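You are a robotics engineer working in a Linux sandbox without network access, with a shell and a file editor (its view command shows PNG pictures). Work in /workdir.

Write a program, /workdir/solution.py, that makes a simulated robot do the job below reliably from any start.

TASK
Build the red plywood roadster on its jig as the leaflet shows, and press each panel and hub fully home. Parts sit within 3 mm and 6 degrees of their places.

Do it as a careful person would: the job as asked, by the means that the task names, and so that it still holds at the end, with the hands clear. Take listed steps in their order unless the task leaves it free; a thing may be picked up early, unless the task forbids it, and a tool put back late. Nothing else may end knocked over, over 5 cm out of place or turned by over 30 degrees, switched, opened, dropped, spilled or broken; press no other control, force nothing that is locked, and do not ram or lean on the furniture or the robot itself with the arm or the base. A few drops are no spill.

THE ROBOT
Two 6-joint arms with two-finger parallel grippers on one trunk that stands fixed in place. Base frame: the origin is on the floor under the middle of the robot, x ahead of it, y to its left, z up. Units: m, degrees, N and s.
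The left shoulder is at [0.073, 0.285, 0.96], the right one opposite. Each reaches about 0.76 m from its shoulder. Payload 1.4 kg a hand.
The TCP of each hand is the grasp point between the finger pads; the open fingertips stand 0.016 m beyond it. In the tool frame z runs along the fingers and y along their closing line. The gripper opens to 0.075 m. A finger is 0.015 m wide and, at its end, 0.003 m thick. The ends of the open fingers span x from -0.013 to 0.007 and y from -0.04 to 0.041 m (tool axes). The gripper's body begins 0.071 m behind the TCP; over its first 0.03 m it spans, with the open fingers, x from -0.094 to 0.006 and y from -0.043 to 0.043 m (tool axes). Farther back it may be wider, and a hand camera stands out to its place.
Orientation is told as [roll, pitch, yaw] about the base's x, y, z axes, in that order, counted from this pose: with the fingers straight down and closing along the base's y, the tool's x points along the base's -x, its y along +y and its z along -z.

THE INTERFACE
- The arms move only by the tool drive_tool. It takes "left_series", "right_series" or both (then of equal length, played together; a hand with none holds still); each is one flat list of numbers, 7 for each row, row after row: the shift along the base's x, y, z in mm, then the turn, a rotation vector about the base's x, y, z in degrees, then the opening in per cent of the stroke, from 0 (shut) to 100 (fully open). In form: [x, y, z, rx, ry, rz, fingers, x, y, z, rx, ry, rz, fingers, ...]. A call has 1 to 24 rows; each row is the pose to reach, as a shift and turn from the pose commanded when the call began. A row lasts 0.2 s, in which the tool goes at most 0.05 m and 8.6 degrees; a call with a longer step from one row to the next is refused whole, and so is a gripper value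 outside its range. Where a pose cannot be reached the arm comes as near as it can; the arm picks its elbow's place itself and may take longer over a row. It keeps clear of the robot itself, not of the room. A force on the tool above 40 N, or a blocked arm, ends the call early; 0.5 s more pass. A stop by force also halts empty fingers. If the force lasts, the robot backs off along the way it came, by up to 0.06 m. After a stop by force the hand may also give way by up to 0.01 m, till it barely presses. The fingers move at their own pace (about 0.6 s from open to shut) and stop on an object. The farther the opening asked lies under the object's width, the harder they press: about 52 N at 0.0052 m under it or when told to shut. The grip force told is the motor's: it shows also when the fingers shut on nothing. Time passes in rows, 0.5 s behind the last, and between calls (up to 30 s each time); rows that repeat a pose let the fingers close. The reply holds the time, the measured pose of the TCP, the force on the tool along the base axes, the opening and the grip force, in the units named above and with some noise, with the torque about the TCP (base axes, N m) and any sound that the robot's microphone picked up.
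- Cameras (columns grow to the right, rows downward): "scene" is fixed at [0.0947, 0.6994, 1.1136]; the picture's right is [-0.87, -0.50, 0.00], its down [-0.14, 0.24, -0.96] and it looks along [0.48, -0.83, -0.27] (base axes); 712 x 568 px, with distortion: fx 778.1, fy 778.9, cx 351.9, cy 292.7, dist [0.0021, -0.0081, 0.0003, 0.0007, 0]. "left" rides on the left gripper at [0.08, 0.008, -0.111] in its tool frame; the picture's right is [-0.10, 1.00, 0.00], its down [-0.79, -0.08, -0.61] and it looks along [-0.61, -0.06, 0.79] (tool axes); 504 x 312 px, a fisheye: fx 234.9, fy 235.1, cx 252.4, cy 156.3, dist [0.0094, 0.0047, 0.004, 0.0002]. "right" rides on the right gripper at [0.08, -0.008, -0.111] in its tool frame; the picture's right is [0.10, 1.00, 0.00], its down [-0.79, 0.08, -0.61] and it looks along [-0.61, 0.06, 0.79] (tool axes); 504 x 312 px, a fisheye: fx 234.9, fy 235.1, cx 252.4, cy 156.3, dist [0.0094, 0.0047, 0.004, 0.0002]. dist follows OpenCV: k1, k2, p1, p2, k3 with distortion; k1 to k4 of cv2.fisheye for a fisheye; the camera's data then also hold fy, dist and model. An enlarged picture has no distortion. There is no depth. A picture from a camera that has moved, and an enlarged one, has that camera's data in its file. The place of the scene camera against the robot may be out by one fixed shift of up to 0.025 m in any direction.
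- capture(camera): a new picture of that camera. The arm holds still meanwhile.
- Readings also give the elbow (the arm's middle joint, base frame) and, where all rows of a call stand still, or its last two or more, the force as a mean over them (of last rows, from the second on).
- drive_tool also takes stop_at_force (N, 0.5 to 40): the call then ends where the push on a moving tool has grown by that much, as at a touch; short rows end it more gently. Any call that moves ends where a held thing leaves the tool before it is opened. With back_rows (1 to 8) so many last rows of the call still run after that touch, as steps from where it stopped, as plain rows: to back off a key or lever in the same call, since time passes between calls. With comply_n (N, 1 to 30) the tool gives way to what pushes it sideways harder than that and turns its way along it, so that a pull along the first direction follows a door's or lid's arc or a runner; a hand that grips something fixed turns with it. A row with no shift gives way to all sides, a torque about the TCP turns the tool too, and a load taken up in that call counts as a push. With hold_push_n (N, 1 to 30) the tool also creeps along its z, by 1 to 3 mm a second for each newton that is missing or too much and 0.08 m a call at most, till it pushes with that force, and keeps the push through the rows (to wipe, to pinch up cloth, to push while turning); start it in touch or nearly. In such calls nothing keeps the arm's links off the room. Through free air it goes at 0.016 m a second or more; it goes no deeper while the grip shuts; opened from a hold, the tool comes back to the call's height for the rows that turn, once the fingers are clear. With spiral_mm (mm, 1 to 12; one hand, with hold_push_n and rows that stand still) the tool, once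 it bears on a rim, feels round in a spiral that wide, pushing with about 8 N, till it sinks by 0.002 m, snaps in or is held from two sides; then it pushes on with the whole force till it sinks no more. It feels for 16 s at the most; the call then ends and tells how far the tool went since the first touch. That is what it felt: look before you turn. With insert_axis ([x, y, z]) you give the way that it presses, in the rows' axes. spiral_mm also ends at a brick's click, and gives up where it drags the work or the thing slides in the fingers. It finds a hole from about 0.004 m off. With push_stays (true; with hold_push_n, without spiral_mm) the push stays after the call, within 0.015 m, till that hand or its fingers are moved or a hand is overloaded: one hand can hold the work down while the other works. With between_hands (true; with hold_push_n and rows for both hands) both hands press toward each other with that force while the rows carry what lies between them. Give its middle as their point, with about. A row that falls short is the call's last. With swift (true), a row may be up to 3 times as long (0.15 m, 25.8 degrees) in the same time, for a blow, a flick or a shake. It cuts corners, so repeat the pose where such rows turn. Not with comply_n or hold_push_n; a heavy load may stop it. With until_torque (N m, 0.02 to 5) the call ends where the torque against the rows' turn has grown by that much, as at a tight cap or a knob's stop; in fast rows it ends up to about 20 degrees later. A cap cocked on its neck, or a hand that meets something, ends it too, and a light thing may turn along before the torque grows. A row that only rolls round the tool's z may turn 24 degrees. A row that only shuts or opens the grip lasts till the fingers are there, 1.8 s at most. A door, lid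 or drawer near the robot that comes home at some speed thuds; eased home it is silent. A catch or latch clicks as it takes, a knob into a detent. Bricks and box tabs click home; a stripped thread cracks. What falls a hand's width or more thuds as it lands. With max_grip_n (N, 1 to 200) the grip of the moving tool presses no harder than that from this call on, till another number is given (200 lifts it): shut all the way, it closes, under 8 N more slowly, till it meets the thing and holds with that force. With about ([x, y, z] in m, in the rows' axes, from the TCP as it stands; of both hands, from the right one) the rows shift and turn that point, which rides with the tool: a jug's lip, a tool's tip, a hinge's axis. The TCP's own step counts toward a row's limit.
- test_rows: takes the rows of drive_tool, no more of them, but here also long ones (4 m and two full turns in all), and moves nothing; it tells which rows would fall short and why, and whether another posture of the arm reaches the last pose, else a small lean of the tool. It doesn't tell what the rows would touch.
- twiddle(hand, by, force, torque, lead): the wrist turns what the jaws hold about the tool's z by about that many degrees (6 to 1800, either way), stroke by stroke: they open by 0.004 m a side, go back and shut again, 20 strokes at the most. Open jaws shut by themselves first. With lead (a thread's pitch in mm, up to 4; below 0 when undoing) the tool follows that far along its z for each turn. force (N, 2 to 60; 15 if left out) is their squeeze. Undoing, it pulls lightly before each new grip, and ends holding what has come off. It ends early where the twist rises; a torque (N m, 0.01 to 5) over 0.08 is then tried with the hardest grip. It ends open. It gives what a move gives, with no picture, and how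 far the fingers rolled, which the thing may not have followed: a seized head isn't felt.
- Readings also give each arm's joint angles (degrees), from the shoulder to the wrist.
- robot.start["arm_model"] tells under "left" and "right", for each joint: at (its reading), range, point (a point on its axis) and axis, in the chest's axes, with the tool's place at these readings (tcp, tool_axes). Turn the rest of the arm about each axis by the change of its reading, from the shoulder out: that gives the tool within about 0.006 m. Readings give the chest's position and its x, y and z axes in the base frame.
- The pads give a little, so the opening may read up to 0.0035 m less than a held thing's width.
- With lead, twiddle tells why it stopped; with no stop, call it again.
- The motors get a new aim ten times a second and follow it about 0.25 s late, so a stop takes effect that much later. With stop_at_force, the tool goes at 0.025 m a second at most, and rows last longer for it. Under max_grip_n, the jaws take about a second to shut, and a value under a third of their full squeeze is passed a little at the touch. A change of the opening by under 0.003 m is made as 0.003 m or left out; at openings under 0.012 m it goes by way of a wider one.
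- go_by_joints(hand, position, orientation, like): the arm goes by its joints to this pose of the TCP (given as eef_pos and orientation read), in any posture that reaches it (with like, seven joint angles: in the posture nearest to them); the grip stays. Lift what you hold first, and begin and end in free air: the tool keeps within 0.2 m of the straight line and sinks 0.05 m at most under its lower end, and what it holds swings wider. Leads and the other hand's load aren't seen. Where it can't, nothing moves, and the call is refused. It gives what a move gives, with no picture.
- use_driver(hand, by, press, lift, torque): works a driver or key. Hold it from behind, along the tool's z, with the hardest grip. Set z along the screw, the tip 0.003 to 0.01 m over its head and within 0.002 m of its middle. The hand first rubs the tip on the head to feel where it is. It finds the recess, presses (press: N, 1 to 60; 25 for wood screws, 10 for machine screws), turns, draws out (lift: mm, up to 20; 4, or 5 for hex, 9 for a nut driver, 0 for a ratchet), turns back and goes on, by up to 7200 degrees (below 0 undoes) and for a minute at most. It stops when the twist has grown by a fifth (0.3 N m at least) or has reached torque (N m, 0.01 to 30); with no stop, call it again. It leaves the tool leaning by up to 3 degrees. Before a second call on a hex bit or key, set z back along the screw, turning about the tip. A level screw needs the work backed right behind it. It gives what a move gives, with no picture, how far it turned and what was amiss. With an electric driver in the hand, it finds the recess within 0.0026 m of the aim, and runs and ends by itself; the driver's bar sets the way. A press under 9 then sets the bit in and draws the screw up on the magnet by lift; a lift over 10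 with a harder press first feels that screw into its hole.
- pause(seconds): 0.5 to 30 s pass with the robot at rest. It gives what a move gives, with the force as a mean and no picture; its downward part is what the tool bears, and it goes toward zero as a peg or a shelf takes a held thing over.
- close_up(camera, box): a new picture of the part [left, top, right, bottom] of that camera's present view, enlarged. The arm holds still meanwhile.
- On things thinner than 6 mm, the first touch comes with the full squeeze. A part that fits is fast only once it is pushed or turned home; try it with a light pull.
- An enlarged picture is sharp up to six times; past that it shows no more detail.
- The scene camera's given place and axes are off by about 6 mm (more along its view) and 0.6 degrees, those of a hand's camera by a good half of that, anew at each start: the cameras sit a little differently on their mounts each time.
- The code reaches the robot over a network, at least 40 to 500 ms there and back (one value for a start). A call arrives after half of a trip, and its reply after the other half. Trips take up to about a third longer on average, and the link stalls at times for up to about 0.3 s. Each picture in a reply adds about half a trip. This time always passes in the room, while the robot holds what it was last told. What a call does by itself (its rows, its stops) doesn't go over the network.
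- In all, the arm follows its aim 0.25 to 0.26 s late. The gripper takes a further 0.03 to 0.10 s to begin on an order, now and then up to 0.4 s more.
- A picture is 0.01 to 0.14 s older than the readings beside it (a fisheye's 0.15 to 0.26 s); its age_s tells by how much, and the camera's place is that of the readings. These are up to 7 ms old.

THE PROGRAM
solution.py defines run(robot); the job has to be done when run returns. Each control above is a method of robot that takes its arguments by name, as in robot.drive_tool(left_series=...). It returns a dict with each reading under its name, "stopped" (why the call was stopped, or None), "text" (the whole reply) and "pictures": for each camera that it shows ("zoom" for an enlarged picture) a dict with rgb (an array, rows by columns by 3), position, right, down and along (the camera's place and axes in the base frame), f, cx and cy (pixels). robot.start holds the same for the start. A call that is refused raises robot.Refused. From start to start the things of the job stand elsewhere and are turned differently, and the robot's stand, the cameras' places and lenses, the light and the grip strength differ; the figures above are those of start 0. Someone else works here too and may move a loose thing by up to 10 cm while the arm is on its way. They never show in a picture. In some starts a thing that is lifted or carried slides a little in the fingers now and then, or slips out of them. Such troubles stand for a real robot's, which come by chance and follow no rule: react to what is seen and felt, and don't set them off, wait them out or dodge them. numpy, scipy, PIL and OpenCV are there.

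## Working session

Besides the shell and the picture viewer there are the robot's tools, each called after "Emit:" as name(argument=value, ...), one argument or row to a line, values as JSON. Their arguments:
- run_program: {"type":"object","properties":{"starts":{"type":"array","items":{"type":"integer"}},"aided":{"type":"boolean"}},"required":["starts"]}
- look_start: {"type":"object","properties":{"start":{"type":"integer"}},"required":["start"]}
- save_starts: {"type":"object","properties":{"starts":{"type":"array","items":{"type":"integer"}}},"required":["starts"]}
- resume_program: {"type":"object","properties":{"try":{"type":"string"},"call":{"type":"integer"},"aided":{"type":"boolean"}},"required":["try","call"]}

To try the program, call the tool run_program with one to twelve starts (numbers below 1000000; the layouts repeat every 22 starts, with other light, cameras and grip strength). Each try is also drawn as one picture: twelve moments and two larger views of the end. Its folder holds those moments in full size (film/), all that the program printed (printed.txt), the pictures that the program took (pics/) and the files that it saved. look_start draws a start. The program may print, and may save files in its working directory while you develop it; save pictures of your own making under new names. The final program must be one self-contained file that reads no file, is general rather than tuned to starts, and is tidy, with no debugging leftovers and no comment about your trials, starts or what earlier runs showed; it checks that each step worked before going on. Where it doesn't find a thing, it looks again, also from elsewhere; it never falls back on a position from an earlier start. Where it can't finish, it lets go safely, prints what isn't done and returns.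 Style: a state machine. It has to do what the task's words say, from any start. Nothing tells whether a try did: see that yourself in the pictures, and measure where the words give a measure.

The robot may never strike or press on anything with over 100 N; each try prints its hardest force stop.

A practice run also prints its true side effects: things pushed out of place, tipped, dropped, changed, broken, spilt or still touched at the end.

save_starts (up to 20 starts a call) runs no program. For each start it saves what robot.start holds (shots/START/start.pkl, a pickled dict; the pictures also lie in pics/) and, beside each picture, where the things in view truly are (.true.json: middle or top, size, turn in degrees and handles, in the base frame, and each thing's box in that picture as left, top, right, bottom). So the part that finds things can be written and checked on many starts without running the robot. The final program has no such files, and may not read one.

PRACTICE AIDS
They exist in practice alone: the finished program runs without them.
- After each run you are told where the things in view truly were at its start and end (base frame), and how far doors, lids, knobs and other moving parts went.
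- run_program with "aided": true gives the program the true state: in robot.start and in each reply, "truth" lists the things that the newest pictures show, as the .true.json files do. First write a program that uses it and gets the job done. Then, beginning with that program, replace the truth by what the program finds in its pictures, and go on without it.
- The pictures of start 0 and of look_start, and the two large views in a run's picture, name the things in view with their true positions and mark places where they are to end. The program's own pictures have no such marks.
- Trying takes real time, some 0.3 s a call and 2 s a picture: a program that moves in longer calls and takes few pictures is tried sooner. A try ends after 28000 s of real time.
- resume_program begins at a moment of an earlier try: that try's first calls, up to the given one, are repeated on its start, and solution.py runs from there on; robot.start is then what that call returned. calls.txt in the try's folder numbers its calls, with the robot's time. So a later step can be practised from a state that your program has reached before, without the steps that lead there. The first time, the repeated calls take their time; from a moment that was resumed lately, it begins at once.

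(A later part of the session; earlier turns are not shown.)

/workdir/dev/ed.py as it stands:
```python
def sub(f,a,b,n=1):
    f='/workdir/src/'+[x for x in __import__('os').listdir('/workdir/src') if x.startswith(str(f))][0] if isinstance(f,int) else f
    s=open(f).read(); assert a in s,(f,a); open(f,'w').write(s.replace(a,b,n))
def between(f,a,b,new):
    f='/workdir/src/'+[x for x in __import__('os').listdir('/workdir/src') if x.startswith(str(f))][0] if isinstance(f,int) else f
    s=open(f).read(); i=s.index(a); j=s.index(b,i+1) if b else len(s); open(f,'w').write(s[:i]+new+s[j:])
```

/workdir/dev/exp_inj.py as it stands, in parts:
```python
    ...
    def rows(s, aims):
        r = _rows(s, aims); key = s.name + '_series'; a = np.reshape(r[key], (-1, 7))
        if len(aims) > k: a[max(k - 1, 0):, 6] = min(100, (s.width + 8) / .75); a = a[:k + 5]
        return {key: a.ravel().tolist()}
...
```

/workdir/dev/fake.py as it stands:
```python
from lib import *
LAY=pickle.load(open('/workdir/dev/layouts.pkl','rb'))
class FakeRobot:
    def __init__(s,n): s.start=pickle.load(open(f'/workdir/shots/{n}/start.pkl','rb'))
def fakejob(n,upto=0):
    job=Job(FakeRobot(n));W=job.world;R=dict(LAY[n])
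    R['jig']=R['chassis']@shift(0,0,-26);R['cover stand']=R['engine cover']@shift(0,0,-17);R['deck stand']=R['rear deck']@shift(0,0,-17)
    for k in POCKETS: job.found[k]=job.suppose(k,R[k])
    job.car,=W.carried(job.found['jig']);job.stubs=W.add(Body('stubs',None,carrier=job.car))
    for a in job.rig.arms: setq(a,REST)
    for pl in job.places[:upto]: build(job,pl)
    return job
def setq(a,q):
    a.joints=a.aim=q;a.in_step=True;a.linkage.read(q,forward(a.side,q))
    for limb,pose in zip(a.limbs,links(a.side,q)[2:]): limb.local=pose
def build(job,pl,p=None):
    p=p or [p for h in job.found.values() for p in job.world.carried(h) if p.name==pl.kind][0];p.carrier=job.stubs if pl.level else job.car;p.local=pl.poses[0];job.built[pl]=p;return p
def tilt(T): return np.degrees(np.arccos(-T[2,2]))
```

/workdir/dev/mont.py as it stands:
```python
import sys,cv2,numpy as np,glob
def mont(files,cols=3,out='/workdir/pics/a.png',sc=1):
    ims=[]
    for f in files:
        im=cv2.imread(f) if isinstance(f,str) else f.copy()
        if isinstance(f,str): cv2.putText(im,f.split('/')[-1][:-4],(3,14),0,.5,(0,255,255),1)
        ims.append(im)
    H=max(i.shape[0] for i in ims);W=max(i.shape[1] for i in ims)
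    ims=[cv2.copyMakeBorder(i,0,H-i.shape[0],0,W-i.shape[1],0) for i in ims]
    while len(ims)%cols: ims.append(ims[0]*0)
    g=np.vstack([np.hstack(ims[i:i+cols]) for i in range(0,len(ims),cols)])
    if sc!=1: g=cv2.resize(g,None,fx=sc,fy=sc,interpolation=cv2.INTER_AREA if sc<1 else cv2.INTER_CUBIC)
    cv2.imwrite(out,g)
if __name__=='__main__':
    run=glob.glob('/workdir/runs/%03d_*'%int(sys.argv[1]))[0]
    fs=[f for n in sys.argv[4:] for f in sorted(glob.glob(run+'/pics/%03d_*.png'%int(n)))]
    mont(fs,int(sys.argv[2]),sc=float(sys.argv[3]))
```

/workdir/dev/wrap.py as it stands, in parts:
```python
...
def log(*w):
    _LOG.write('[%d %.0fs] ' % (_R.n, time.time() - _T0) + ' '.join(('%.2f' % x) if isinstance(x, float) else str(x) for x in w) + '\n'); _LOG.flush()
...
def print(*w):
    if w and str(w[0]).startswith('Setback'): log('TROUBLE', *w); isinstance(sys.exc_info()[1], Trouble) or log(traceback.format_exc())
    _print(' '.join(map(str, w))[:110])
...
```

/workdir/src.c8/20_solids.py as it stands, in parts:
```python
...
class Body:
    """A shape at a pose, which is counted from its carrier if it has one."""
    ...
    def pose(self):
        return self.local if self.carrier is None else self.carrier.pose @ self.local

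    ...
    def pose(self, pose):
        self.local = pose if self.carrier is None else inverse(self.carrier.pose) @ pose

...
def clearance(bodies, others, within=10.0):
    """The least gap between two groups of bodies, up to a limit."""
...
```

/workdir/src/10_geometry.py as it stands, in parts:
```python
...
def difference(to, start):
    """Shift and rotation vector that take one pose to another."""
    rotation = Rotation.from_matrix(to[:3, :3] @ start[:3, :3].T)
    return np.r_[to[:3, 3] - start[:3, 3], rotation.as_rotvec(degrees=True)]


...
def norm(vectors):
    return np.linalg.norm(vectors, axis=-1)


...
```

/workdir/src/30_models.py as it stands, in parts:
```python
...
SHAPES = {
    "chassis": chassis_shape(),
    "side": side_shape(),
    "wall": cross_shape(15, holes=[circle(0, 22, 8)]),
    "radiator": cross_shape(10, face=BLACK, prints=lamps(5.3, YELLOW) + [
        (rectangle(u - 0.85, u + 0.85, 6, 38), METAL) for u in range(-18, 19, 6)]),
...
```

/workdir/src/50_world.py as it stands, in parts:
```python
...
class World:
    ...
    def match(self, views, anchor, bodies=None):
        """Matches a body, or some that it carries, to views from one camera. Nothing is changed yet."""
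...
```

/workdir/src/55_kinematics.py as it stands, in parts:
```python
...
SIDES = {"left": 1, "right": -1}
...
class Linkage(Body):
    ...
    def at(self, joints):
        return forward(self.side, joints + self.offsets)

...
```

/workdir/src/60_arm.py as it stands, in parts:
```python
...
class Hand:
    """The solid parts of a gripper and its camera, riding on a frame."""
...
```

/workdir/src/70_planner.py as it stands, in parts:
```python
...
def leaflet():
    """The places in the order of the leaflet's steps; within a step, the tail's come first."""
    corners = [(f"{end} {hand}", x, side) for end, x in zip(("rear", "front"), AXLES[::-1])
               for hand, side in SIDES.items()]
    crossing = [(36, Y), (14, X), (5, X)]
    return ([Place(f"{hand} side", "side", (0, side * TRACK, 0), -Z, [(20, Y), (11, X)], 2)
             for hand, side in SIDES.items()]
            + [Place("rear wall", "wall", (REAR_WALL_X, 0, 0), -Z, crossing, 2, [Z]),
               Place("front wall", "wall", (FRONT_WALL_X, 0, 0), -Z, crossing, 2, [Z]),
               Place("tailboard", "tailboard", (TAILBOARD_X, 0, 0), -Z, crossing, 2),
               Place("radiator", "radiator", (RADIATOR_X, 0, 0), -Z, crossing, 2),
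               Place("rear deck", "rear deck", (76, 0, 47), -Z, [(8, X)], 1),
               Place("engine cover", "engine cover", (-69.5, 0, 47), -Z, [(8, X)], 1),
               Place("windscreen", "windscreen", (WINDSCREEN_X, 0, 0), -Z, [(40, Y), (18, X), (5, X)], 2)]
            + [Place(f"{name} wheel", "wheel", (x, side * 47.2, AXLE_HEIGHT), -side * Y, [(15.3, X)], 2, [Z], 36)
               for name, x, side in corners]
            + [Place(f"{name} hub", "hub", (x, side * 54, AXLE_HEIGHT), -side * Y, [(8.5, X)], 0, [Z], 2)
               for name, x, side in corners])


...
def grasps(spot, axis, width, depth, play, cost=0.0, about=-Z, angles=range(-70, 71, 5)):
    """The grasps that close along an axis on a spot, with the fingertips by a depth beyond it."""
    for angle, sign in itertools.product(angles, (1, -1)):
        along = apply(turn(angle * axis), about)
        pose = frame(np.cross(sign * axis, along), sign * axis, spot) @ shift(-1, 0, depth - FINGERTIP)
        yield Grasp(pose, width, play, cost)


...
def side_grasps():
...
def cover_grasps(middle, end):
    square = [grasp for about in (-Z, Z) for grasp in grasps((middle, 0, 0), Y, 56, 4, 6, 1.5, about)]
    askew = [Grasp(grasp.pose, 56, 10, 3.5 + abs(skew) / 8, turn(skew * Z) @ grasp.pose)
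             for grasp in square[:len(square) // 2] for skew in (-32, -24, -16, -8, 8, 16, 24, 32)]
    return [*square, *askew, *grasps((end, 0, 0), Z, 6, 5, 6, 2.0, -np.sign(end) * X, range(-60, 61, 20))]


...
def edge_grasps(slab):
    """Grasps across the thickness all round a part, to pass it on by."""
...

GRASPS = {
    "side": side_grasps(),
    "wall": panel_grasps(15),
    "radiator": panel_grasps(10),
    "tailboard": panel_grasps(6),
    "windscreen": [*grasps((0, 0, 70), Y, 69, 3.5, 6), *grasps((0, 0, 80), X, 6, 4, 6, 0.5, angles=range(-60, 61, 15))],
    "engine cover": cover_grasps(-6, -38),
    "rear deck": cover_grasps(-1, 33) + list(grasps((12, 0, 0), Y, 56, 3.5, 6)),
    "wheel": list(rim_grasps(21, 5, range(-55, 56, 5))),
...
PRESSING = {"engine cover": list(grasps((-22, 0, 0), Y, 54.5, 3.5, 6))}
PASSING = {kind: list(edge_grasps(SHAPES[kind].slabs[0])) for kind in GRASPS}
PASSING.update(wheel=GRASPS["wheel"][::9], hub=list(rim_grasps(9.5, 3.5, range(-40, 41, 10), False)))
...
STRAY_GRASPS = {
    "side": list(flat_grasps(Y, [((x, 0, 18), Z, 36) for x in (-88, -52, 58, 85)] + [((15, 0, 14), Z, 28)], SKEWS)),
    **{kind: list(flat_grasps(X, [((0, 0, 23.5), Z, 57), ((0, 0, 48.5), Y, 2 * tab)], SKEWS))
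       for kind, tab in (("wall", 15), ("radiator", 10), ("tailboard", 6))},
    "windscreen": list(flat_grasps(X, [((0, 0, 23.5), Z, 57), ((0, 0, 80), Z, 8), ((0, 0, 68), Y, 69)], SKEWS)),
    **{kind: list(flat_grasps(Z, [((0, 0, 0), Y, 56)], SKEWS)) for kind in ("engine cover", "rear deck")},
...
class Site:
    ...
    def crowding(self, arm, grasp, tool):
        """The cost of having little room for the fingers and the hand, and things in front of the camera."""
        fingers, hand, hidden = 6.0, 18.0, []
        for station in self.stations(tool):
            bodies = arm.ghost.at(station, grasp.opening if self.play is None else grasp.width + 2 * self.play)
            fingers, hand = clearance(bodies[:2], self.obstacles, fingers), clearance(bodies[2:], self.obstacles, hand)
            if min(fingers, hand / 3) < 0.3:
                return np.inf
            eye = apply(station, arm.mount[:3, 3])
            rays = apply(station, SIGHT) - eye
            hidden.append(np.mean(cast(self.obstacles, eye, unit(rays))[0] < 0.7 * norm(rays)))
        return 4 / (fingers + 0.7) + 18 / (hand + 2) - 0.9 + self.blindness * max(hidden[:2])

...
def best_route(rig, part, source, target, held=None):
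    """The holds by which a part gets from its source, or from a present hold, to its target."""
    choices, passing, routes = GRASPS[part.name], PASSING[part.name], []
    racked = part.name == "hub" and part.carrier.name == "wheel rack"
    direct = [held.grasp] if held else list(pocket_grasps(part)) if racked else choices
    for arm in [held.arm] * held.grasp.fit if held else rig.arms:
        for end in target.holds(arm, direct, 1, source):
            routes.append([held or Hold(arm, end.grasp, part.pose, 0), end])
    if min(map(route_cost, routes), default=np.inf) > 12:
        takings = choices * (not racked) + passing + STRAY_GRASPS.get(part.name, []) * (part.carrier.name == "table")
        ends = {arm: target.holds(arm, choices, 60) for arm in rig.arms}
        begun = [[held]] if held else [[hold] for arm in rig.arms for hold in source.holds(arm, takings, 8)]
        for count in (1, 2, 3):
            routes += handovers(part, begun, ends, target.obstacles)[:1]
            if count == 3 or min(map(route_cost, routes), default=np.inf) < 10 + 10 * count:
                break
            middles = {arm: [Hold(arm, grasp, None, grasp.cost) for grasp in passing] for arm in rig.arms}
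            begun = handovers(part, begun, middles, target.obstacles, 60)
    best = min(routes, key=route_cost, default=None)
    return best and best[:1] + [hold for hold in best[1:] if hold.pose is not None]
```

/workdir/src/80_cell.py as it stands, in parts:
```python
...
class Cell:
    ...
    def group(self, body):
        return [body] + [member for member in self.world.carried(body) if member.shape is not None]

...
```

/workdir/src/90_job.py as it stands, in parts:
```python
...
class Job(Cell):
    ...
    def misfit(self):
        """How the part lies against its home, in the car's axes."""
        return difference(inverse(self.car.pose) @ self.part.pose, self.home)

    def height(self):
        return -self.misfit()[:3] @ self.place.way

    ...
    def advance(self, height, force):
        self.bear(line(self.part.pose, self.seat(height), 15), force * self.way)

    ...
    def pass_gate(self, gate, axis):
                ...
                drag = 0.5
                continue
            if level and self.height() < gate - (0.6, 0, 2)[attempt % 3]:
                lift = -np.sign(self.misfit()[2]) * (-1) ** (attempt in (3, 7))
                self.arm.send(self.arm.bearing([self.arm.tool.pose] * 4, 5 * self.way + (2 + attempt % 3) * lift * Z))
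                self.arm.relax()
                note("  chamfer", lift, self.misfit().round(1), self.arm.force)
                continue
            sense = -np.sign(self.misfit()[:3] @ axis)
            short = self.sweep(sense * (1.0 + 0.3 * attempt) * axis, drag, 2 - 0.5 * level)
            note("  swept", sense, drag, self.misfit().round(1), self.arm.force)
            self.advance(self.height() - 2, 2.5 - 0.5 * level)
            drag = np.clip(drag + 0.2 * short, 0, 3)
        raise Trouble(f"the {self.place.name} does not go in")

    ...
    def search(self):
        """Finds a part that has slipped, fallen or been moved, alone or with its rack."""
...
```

```bash
cd /workdir; python3 - <<'E'
import re,glob,collections,numpy as np
R=collections.defaultdict(list)
for f in sorted(glob.glob('runs/03[4-7]_*/log.txt')+glob.glob('runs/040_*/log.txt')):
    name=None;cur=None
    for l in open(f):
        m=re.search(r'STATE (\w+) (.*) t=',l)
        if m: name=m.group(2)
        m=re.search(r'\[(\d+) .*gate end \[(.*?)\]',l)
        if m: cur=[f[5:-8],m.group(1),np.array(m.group(2).split(),float),0,False,0];R[name.split()[-1]].append(cur)
        m=re.search(r'== push (\d+) (\w+)',l)
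        if m and cur: cur[3]=int(m.group(1));cur[4]=m.group(2)=='True'
for k,v in R.items():
    h=np.array([abs(c[2][1]) if k in('hub','wheel') else c[2][2] for c in v]);ok=np.array([c[4] for c in v])
    print(k,len(v),'ok',ok.sum(),'heights ok',np.percentile(h[ok],[5,50,90,100]) if ok.any() else h.max())
    for c in v:
        if c[3] and not c[4] or (abs(c[2][1]) if k in('hub','wheel') else c[2][2])>3.5: print('    ',*c[:5])
E
```

```text
side 71 ok 39 heights ok [0.99 1.2  1.3  8.8 ]
     034_start12 151 [-0.1  0.   1.4  0.2  0.1 -0.1] 32 False
     034_start16 96 [ 0.4 -0.1  1.3 -0.2 -0.5 -0.1] 32 False
     034_start16 228 [ 0.1 -0.1  1.1 -0.1 -0.6  0.1] 32 False
     034_start2 102 [ 0.2  0.   1.  -0.1 -0.5  0.1] 32 False
     034_start7 102 [-0.1  0.2  0.9  0.1 -0.7  0. ] 32 False
     037_start14 170 [ 0.1 -2.1  9.  -0.6 -0.1  0.1] 0 False
     040_start36 83 [-0.3  1.2  7.   0.6  1.6 -0.8] 32 False
     040_start36 125 [-0.2  1.1  6.9  0.5  1.7 -0.7] 39 False
     040_start36 170 [-0.2  1.2  6.8  0.8  1.7 -0.6] 20 True
     040_start44 154 [0.1 2.7 8.8 0.9 0.  0.4] 32 False
     040_start56 76 [ 0.2  1.4  8.8  0.4 -0.   0.5] 14 True
wall 35 ok 35 heights ok [0.97 1.1  1.2  1.4 ]
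tailboard 12 ok 12 heights ok [0.9 1.1 1.1 1.1]
radiator 12 ok 12 heights ok [1.  1.1 1.3 1.3]
deck 13 ok 12 heights ok [1.155 1.2   1.3   3.   ]
     037_start1 512 [ 0.3  0.2  1.3 -0.  -0.  -0.1] 32 False
cover 9 ok 9 heights ok [1.  1.2 1.3 1.3]
windscreen 8 ok 8 heights ok [0.705 1.    1.03  1.1  ]
wheel 32 ok 0 heights ok 4.4
     037_start19 843 [ 0.5 -4.4 -0.7 -1.   0.3 -0.8] 0 False
hub 19 ok 16 heights ok [0.825 1.45  2.5   2.7  ]
     034_start16 1142 [ 0.4 -3.   0.3  0.5 -0.4 -0.2] 46 False
     037_start19 1199 [-1.1  4.2  0.5  1.3  0.1  1.9] 32 False
```

```bash
cd /workdir; python3 - <<'E'
import re,glob,collections,numpy as np
R=collections.defaultdict(list)
for f in sorted(glob.glob('runs/037_*/log.txt')+glob.glob('runs/040_*/log.txt')):
    name=None;seq=[]
    for l in open(f):
        m=re.search(r'STATE (\w+) (.*) t=',l)
        if m: name=m.group(2)
        m=re.search(r'\[(\d+) .*gate (\S+) \[(.*?)\]',l)
        if m:
            v=np.array(m.group(3).split(),float); seq.append('%s(%.1f %.1f h%.1f)'%(m.group(2),*v[:3]))
            if m.group(2)=='end':
                if name.split()[-1] not in('hub','wheel') and seq.count('~')>=2: print(f[5:-8],m.group(1),name.split()[-1],' '.join(seq))
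                seq=[]
        if ' swept ' in l: seq.append('~')
E
```

```text
037_start14 275 wall 36(0.2 -0.6 h30.9) 14(0.1 -0.3 h12.2) ~ 14(-0.2 -0.0 h5.6) 5(-0.0 -0.2 h3.6) ~ 5(-0.1 0.1 h1.1) end(-0.2 0.1 h1.1)
037_start14 414 tailboard 36(-0.6 -0.6 h30.8) 14(0.2 -0.4 h14.9) ~ 14(-0.2 0.1 h11.7) 5(0.3 0.0 h3.2) ~ 5(0.1 0.1 h1.1) end(0.2 0.1 h1.1)
037_start14 472 radiator 36(0.6 -0.5 h34.1) ~ 36(-4.9 0.2 h24.1) 14(-1.6 -0.1 h13.8) ~ 14(-0.3 0.2 h11.8) 5(0.2 -0.0 h1.7) end(0.2 -0.1 h1.0)
037_start19 522 tailboard 36(-0.4 -0.5 h29.2) 14(1.3 -0.2 h13.2) ~ 14(-0.3 -0.2 h7.4) 5(0.2 -0.2 h4.7) ~ 5(-0.2 -0.2 h1.1) end(-0.0 -0.2 h1.0)
037_start22 371 tailboard 36(1.0 -0.9 h35.0) ~ 36(-0.1 -1.8 h23.2) 14(-0.0 -1.8 h21.3) ~ 14(-0.2 -1.8 h21.2) ~ 14(-0.2 -1.7 h21.5) ~ 14(-0.1 -1.6 h21.5) ~ 14(-0.4 0.1 h12.3) ~ 14(-0.1 -0.1 h5.2) 5(0.1 0.1 h5.6) ~ 5(-0.4 -0.1 h1.3) end(0.1 -0.0 h1.1)
037_start22 439 radiator 36(1.3 -1.0 h35.1) ~ 36(-3.1 0.2 h20.7) 14(-2.0 -0.0 h13.8) ~ 14(-0.2 0.1 h5.0) 5(0.2 -0.0 h4.0) ~ 5(-0.0 0.0 h1.1) end(0.1 -0.1 h1.1)
037_start22 519 deck 8(4.4 5.1 h9.1) ~ 8(2.1 3.4 h8.2) ~ 8(0.8 2.0 h8.1) ~ 8(0.7 1.7 h8.1) ~ 8(-0.4 -0.4 h1.7) end(-0.2 -0.3 h1.3)
037_start22 580 cover 8(0.9 0.9 h7.1) ~ 8(-0.2 0.4 h6.2) ~ 8(0.1 0.2 h1.2) end(0.3 0.3 h1.2)
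037_start6 471 wall 36(2.1 -0.1 h34.7) ~ 36(-0.3 3.3 h21.8) 14(-0.1 3.2 h21.3) ~ 14(0.1 3.0 h21.4) ~ 14(-0.0 2.8 h21.3) ~ 14(0.0 2.7 h21.5) ~ 14(0.2 2.3 h21.5) ~ 14(-0.2 2.1 h21.5) ~ 14(-0.0 2.0 h21.6) ~ 14(-0.4 0.1 h8.3) 5(0.2 -0.2 h5.5) ~ 5(-0.0 0.1 h1.2) end(-0.1 0.1 h1.2)
037_start6 622 tailboard 36(0.1 -0.0 h34.2) ~ 36(-5.2 -0.2 h13.8) 14(-3.1 0.3 h12.9) ~ 14(-0.5 -0.2 h9.1) 5(-0.2 -0.0 h10.0) ~ 5(-0.0 -0.1 h10.4) ~ 5(-0.1 -0.1 h10.1) ~ 5(-0.2 0.1 h9.1) ~ 5(-0.2 0.2 h8.6) ~ 5(-0.2 0.2 h7.8) ~ 5(-0.3 0.2 h7.4) ~ 5(-0.3 0.1 h6.9) ~ 36(-0.4 0.7 h30.7) 14(-0.0 -0.2 h11.9) 5(0.1 -0.0 h7.0) ~ 5(-0.3 -0.1 h3.7) ~ 5(-0.1 -0.1 h1.1) end(0.1 -0.2 h1.1)
037_start9 341 wall 36(-0.7 0.1 h33.9) 14(-2.1 0.1 h13.8) ~ 14(-2.1 0.0 h13.8) ~ 14(-0.4 0.1 h1.3) end(-0.1 -0.0 h1.2)
040_start23 350 wall 36(0.3 -0.1 h34.0) ~ 36(-3.8 0.2 h20.1) 14(-2.3 -0.2 h13.9) ~ 14(-2.1 -0.2 h13.8) ~ 14(-1.8 -0.2 h13.8) ~ 14(3.1 -0.2 h13.8) ~ 14(-0.0 0.2 h5.5) 5(0.2 -0.2 h1.3) end(0.1 -0.2 h1.1)
040_start36 367 wall 36(1.6 0.0 h35.6) ~ 36(-3.9 0.2 h26.5) 14(0.1 0.2 h14.0) ~ 14(-0.2 0.1 h8.3) 5(0.1 0.1 h3.0) end(0.3 0.1 h0.9)
040_start41 380 wall 36(0.5 -0.0 h35.0) ~ 36(-4.0 -0.1 h20.9) 14(-0.4 -0.1 h11.7) 5(0.1 0.2 h3.1) ~ 5(0.1 -0.1 h1.2) end(0.1 0.0 h1.2)
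040_start46 350 wall 36(0.8 -0.9 h33.7) 14(-0.2 -0.3 h12.3) ~ 14(0.0 0.1 h3.1) 5(0.1 -0.2 h4.4) ~ 5(-0.1 0.0 h2.2) end(-0.2 -0.2 h1.1)
040_start46 421 wall 36(1.9 -1.1 h35.0) ~ 36(-0.3 3.4 h24.0) 14(-0.2 -0.2 h11.6) 5(0.2 -0.2 h3.3) ~ 5(-0.1 -0.0 h1.2) end(-0.0 -0.2 h1.1)
```

```bash
cd /workdir/dev; cat > h8.py <<'E'
from lib import *
hand=Hand(Body('g',None),1)
for k in ('side','wall','engine cover','rear deck'):
    part=[Body(k,SHAPES[k])];rows={}
    for g in GRASPS[k]:
        f=clearance(hand.at(g.approach,g.opening)[:2],part,20)
        if f<1:
            lean=round(np.degrees(np.arccos(-g.pose[2,2]))); sk=round(norm(difference(g.approach,g.pose)[3:]))
            rows.setdefault((round(g.width),sk),{}).setdefault(lean,[]).append(f)
    for key,v in rows.items(): print(k,key,' '.join('%d:%.1f'%(l,min(x)) for l,x in sorted(v.items())))
E
python3 h8.py
```

```text
side (61, 0) 35:0.8 40:0.4 45:-0.0 50:-0.4 55:-0.6 60:-0.7 65:-0.7 70:-0.7
side (16, 0) 35:0.8 40:0.4 45:-0.0 50:-0.4 55:-0.6 60:-0.7 65:-0.7 70:-0.7
side (54, 0) 35:0.8 40:0.4 45:-0.0 50:-0.4 55:-0.6 60:-0.7 65:-0.7 70:-0.7
side (51, 0) 35:0.8 40:0.4 45:-0.0 50:-0.4 55:-0.6 60:-0.7 65:-0.7 70:-0.7
wall (30, 0) 10:0.9 15:0.6 20:0.2 25:-0.1 30:-0.3 35:-0.6 40:-1.0 45:-1.2 50:-1.3 55:-1.3 60:-1.3 65:-1.6 70:-1.7
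engine cover (56, 32) 0:-2.2 5:-2.2 10:-1.9 15:-2.6 20:-2.3 25:-3.0 30:-2.9 35:-2.8 40:-2.4 45:-1.8 50:-2.2 55:-2.9 60:-2.8 65:-2.9 70:-3.2
engine cover (56, 24) 10:1.0 15:0.1 20:-0.0 25:-1.0 30:-2.2 35:-2.3 40:-2.7 45:-2.3 50:-3.3 55:-3.9 60:-3.9 65:-3.9 70:-3.4
engine cover (56, 16) 35:0.3 40:-1.0 45:-1.0 50:-1.0 55:-0.8 60:-0.6 65:-0.5 70:-0.3
rear deck (56, 32) 0:-2.2 5:-2.2 10:-1.9 15:-2.6 20:-2.3 25:-3.0 30:-2.3 35:-1.9 40:-2.1 45:-2.3 50:-2.5 55:-2.6 60:-2.8 65:-2.6 70:-2.6
rear deck (56, 24) 5:0.6 10:0.4 15:-0.4 20:-0.9 25:-1.6 30:-2.3 35:-2.4 40:-2.5 45:-2.5 50:-2.5 55:-2.5 60:-2.5 65:-2.5 70:-2.5
rear deck (56, 16) 30:0.3 35:0.1 40:0.1 45:0.1 50:0.1 55:0.1 60:0.1 65:0.1 70:0.1
```

```bash
cd /workdir/dev; cat > _e.py <<'E'
from ed import *
sub(70,'''GRASPS = {
    "side": side_grasps(),''','''def roomy(kind, choices):
    """Those of some grasps in which neither hand meets the part with its camera, its body or its open fingers."""
    hands, part = [Hand(Body("ghost", None), side) for side in SIDES.values()], [Body(kind, SHAPES[kind])]
    return [grasp for grasp in choices if clearance(hands[0].at(grasp.approach, grasp.opening)[:2], part, 1) > -0.5
            and all(clearance(hand.at(grasp.pose, grasp.opening)[2:], part, 12) >= 12 for hand in hands)]


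GRASPS = {
    "side": roomy("side", side_grasps()),''')
sub(70,'"engine cover": cover_grasps(-6, -38),','"engine cover": roomy("engine cover", cover_grasps(-6, -38)),')
sub(70,'"rear deck": cover_grasps(-1, 33) + list(grasps((12, 0, 0), Y, 56, 3.5, 6)),','"rear deck": roomy("rear deck", [*cover_grasps(-1, 33), *grasps((12, 0, 0), Y, 56, 3.5, 6)]),')
sub(70,'PASSING = {kind: list(edge_grasps(SHAPES[kind].slabs[0])) for kind in GRASPS}','PASSING = {kind: roomy(kind, edge_grasps(SHAPES[kind].slabs[0])) for kind in GRASPS}')
sub(70,'''        takings = choices * (not racked) + passing + STRAY_GRASPS.get(part.name, []) * (part.carrier.name == "table")
''','''        flat = roomy(part.name, STRAY_GRASPS.get(part.name, [])) if part.carrier.name == "table" else []
        takings = choices * (not racked) + passing + flat
''')
sub(70,'return 4 / (fingers + 0.7) + 18 / (hand + 2) - 0.9 + self.blindness * max(hidden[:2])','return 4 / (fingers + 0.7) + 18 / (hand + 2) + 40 / (hand + 1) ** 2 - 1 + self.blindness * max(hidden[:2])')
sub(70,'[(20, Y), (11, X)], 2)','[(20, Y), (11, X), (6, Y)], 2)')
sub(90,'''            sense = -np.sign(self.misfit()[:3] @ axis)
''','''            astray = np.abs(self.misfit()[:2])
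            if not level and astray.max() > 0.7:
                axis = (X, Y)[astray.argmax()]
            sense = -np.sign(self.misfit()[:3] @ axis)
''')
sub(90,'self.advance(self.height() - 2, 2.5 - 0.5 * level)','self.advance(self.height() - 2, 2 if level else 2.5 + 0.5 * attempt * (astray.max() < 0.7))')
E
python3 _e.py; export OMP_NUM_THREADS=1; (PERT=1 python3 sim.py 0 1 2 3 4 5 6 7 8 9 10 > /tmp/a.txt 2>&1 & PERT=1 python3 sim.py 11 12 13 14 15 16 17 18 19 20 21 > /tmp/b.txt 2>&1; wait) 
```

```text
Still running in the background as job /tmp/bash_jobs.1000/6d07641d2444 (pid 10599).
```

```bash
cat /tmp/a.txt /tmp/b.txt | python3 -c "
import sys,re
for l in sys.stdin:
    l=l.strip()
    if l.startswith('layout'): print('\n'+l[7:],end=': ')
    elif 'choose | ==' in l:
        m=re.match(r'(.*) choose \| == .* ([\d.]+) (\[.*)',l); print(''.join(w[0] for w in m.group(1).split()[:-1])+m.group(1).split()[-1][:4],round(float(m.group(2))),''.join(x[0] for x in re.findall(r\"'(\w+)'\",m.group(3)))[:-1],end=', ')
    elif 'built' in l: print('OK',end=' ')
    else: print('<'+l[:90]+'>',end=' ')
"
```

```text
0 [508. -51.]: rlhub 22 l, rlhub 20 l, rrhub 10 r, flhub 9 r, OK <61s> 
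1 [508. 100.]: lside 23 lr, rside 23 lr, rdeck 14 r, rlhub 15 l, rlhub 13 l, rrhub 19 r, rrhub 17 r, flhub 26 rl, frhub 23 rl, OK <95s> 
2 [558. 100.]: lside 24 lr, rside 20 lr, rdeck 49 rlrl, ecove 14 r, rrwhee 17 l, flwhee 9 r, rlhub 24 rl, rrhub 18 r, rrhub 16 r, flhub 26 rl, frhub 23 rl, OK <113s> 
3 [ 458. -101.]: rlhub 10 r, OK <38s> 
4 [509.  98.]: rside 14 l, rdeck 15 r, rlhub 26 rl, rrhub 20 r, rrhub 18 r, flhub 26 rl, frhub 23 rl, OK <87s> 
5 [508. -99.]: <rear left wheel make_room | == shove side rack left 6.803995673381241> <front right wheel make_room | == shove wheel rack right 4.345115481277447> rlhub 10 r, OK <43s> 
6 [558.  -1.]: lside 18 lr, rside 18 lr, tail 15 l, rdeck 18 r, rlwhee 15 rl, rlhub 24 rl, rrhub 12 r, rrhub 10 r, flhub 24 rl, frhub 12 r, OK <86s> 
7 [558.   0.]: lside 32 lrl, rside 36 lrl, tail 14 r, rlwhee 15 rl, rlhub 24 rl, rrhub 11 r, flhub 23 r, flhub 19 r, flhub 17 r, frhub 10 r, OK <112s> 
8 [ 508. -100.]: <rear left wheel make_room | == shove side rack left 8.46023010655305> <rear left wheel make_room |   travel left 0.0 0.0> <front right wheel make_room | == shove wheel rack right 4.32557250724194> rlhub 15 r, rlhub 11 r, OK <51s> 
9 [509.  99.]: lside 23 lr, rside 22 lr, rdeck 18 r, ecove 13 r, <rear right wheel make_room | == shove cover stand right 6.664297683538467> rlhub 12 l, rlhub 10 l, rrhub 21 l, rrhub 19 l, flhub 27 rl, frhub 23 lr, OK <114s> 
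10 [507.  -0.]: rside 22 lr, rlhub 24 rl, rrhub 11 r, flhub 17 r, flhub 15 r, flhub 13 r, frhub 13 r, frhub 11 r, OK <81s> 
11 [458. -50.]: rside 20 l, rlhub 16 r, rlhub 11 r, OK <46s> 
12 [508.   1.]: rside 15 r, tail 32 rlr, <rear left wheel make_room | == shove side rack left 6.040154046813786> <rear left wheel make_room |   travel left 0.0 0.0> rlhub 25 rl, rrhub 12 r, rrhub 10 r, flhub 16 r, flhub 14 r, frhub 15 r, frhub 13 r, OK <86s> 
13 [508. 100.]: lside 24 lr, rside 26 lr, rdeck 41 rlr, ecove 14 l, rlhub 16 l, rlhub 14 l, rrhub 19 r, rrhub 17 r, flhub 19 l, frhub 23 lr, OK <117s> 
14 [508.  48.]: rside 18 lr, <front right wheel make_room | == shove wheel rack right 4.227964064371868> rlhub 11 l, rlhub 9 l, rrhub 12 r, rrhub 10 r, flhub 10 l, frhub 16 r, frhub 14 r, OK <87s> 
15 [508. 100.]: lside 22 lr, rside 23 lr, rdeck 25 r, <front left wheel make_room | == shove panel rack left 4.482227885037654> rlhub 14 l, rlhub 12 l, rrhub 16 r, rrhub 14 r, flhub 23 l, frhub 23 rl, OK <108s> 
16 [508. -99.]: lside 18 lr, rside 18 lr, rlhub 14 r, rlhub 11 r, rrhub 9 r, OK <58s> 
17 [458.  48.]: rrhub 14 r, rrhub 12 r, flhub 24 r, flhub 18 r, flhub 16 r, frhub 26 rl, OK <89s> 
18 [558.  -1.]: lside 18 lr, rside 22 lr, tail 14 l, rdeck 13 r, <rear left wheel make_room | == shove side rack left 11.730999416803616> <rear left wheel make_room |   travel left 0.0 0.0> rlwhee 13 l, rlhub 25 rl, rrhub 14 r, rrhub 12 r, flhub 23 r, flhub 20 r, frhub 14 r, OK <87s> 
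19 [ 558. -101.]: lside 23 lr, rside 38 lrl, ecove 11 r, rlwhee 10 r, rlhub 24 rl, rrhub 14 r, rrhub 12 r, flhub 10 r, frhub 9 r, OK <87s> 
20 [508.   0.]: lside 23 lr, rside 23 lr, rdeck 9 r, rlhub 25 rl, rrhub 10 r, flhub 16 r, flhub 13 r, frhub 10 r, OK <75s> 
21 [508.   1.]: lside 22 lr, rside 24 lr, tail 31 rlr, rdeck 19 r, rlhub 24 rl, rrhub 12 r, rrhub 10 r, flhub 17 r, flhub 15 r, frhub 15 r, frhub 13 r, OK <91s> 
```

```bash
cd /workdir && ls src dev | head -120 && wc -l src/* && cat build.sh
```

```text
dev:
P.json
_e.py
a1.py
a2.py
a3.py
a4.py
a5.py
a6.py
a7.py
a8.py
a9.py
ba.py
base0.py
base1.py
d1.py
d2.py
d3.py
d4.py
d5.py
d6.py
d7.py
d8.py
d9.py
drops.py
e1.py
e10.py
e101.py
e102.py
e103.py
e104.py
e105.py
e106.py
e11.py
e12.py
e13.py
e14.py
e15.py
e16.py
e17.py
e2.py
e3.py
e4.py
e5.py
e6.py
e7.py
e8.py
e9.py
ed.py
exp_drop.py
exp_inj.py
f1.py
f2.py
f3.py
f4.py
f5.py
f6.py
fake.py
g1.py
h1.py
h2.py
h3.py
h4.py
h5.py
h6.py
h7.py
h8.py
ident.py
k0.py
k1.py
kin.py
layouts.pkl
lg.sh
lib.py
mont.py
mounts.pkl
mv.py
old_stray.txt
p1.py
p2.py
p3.py
plot.py
pm.py
r1.py
r2.py
r3.py
r4.py
r5.py
s1.py
s2.py
s3.py
sim.py
sum.sh
t1.py
t10.py
t2.py
t3.py
t4.py
t5.py
t6.py
t7.py
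t8.py
t9.py
tools.py
wrap.py

src:
10_geometry.py
20_solids.py
30_models.py
40_vision.py
45_search.py
47_stray.py
50_world.py
55_kinematics.py
60_arm.py
70_planner.py
80_cell.py
90_job.py
    97 src/10_geometry.py
   248 src/20_solids.py
   140 src/30_models.py
   208 src/40_vision.py
    73 src/45_search.py
   134 src/47_stray.py
    99 src/50_world.py
    81 src/55_kinematics.py
   303 src/60_arm.py
   357 src/70_planner.py
   237 src/80_cell.py
   538 src/90_job.py
  2515 total
#!/bin/bash
# build.sh final | build.sh "dict(ck=..., until=...)" [experiment.py]
cd /workdir
python3 - "$@" <<'PY'
import sys,glob
src='\n\n'.join(open(f).read().strip('\n')+'\n' for f in sorted(glob.glob('src/*.py')))
if sys.argv[1]!='final':
    src+='\nOPT = '+sys.argv[1]+'\n'+(open(sys.argv[2]).read() if len(sys.argv)>2 else '')+open('dev/wrap.py').read()
compile(src,'solution.py','exec');open('solution.py','w').write(src)
PY
```

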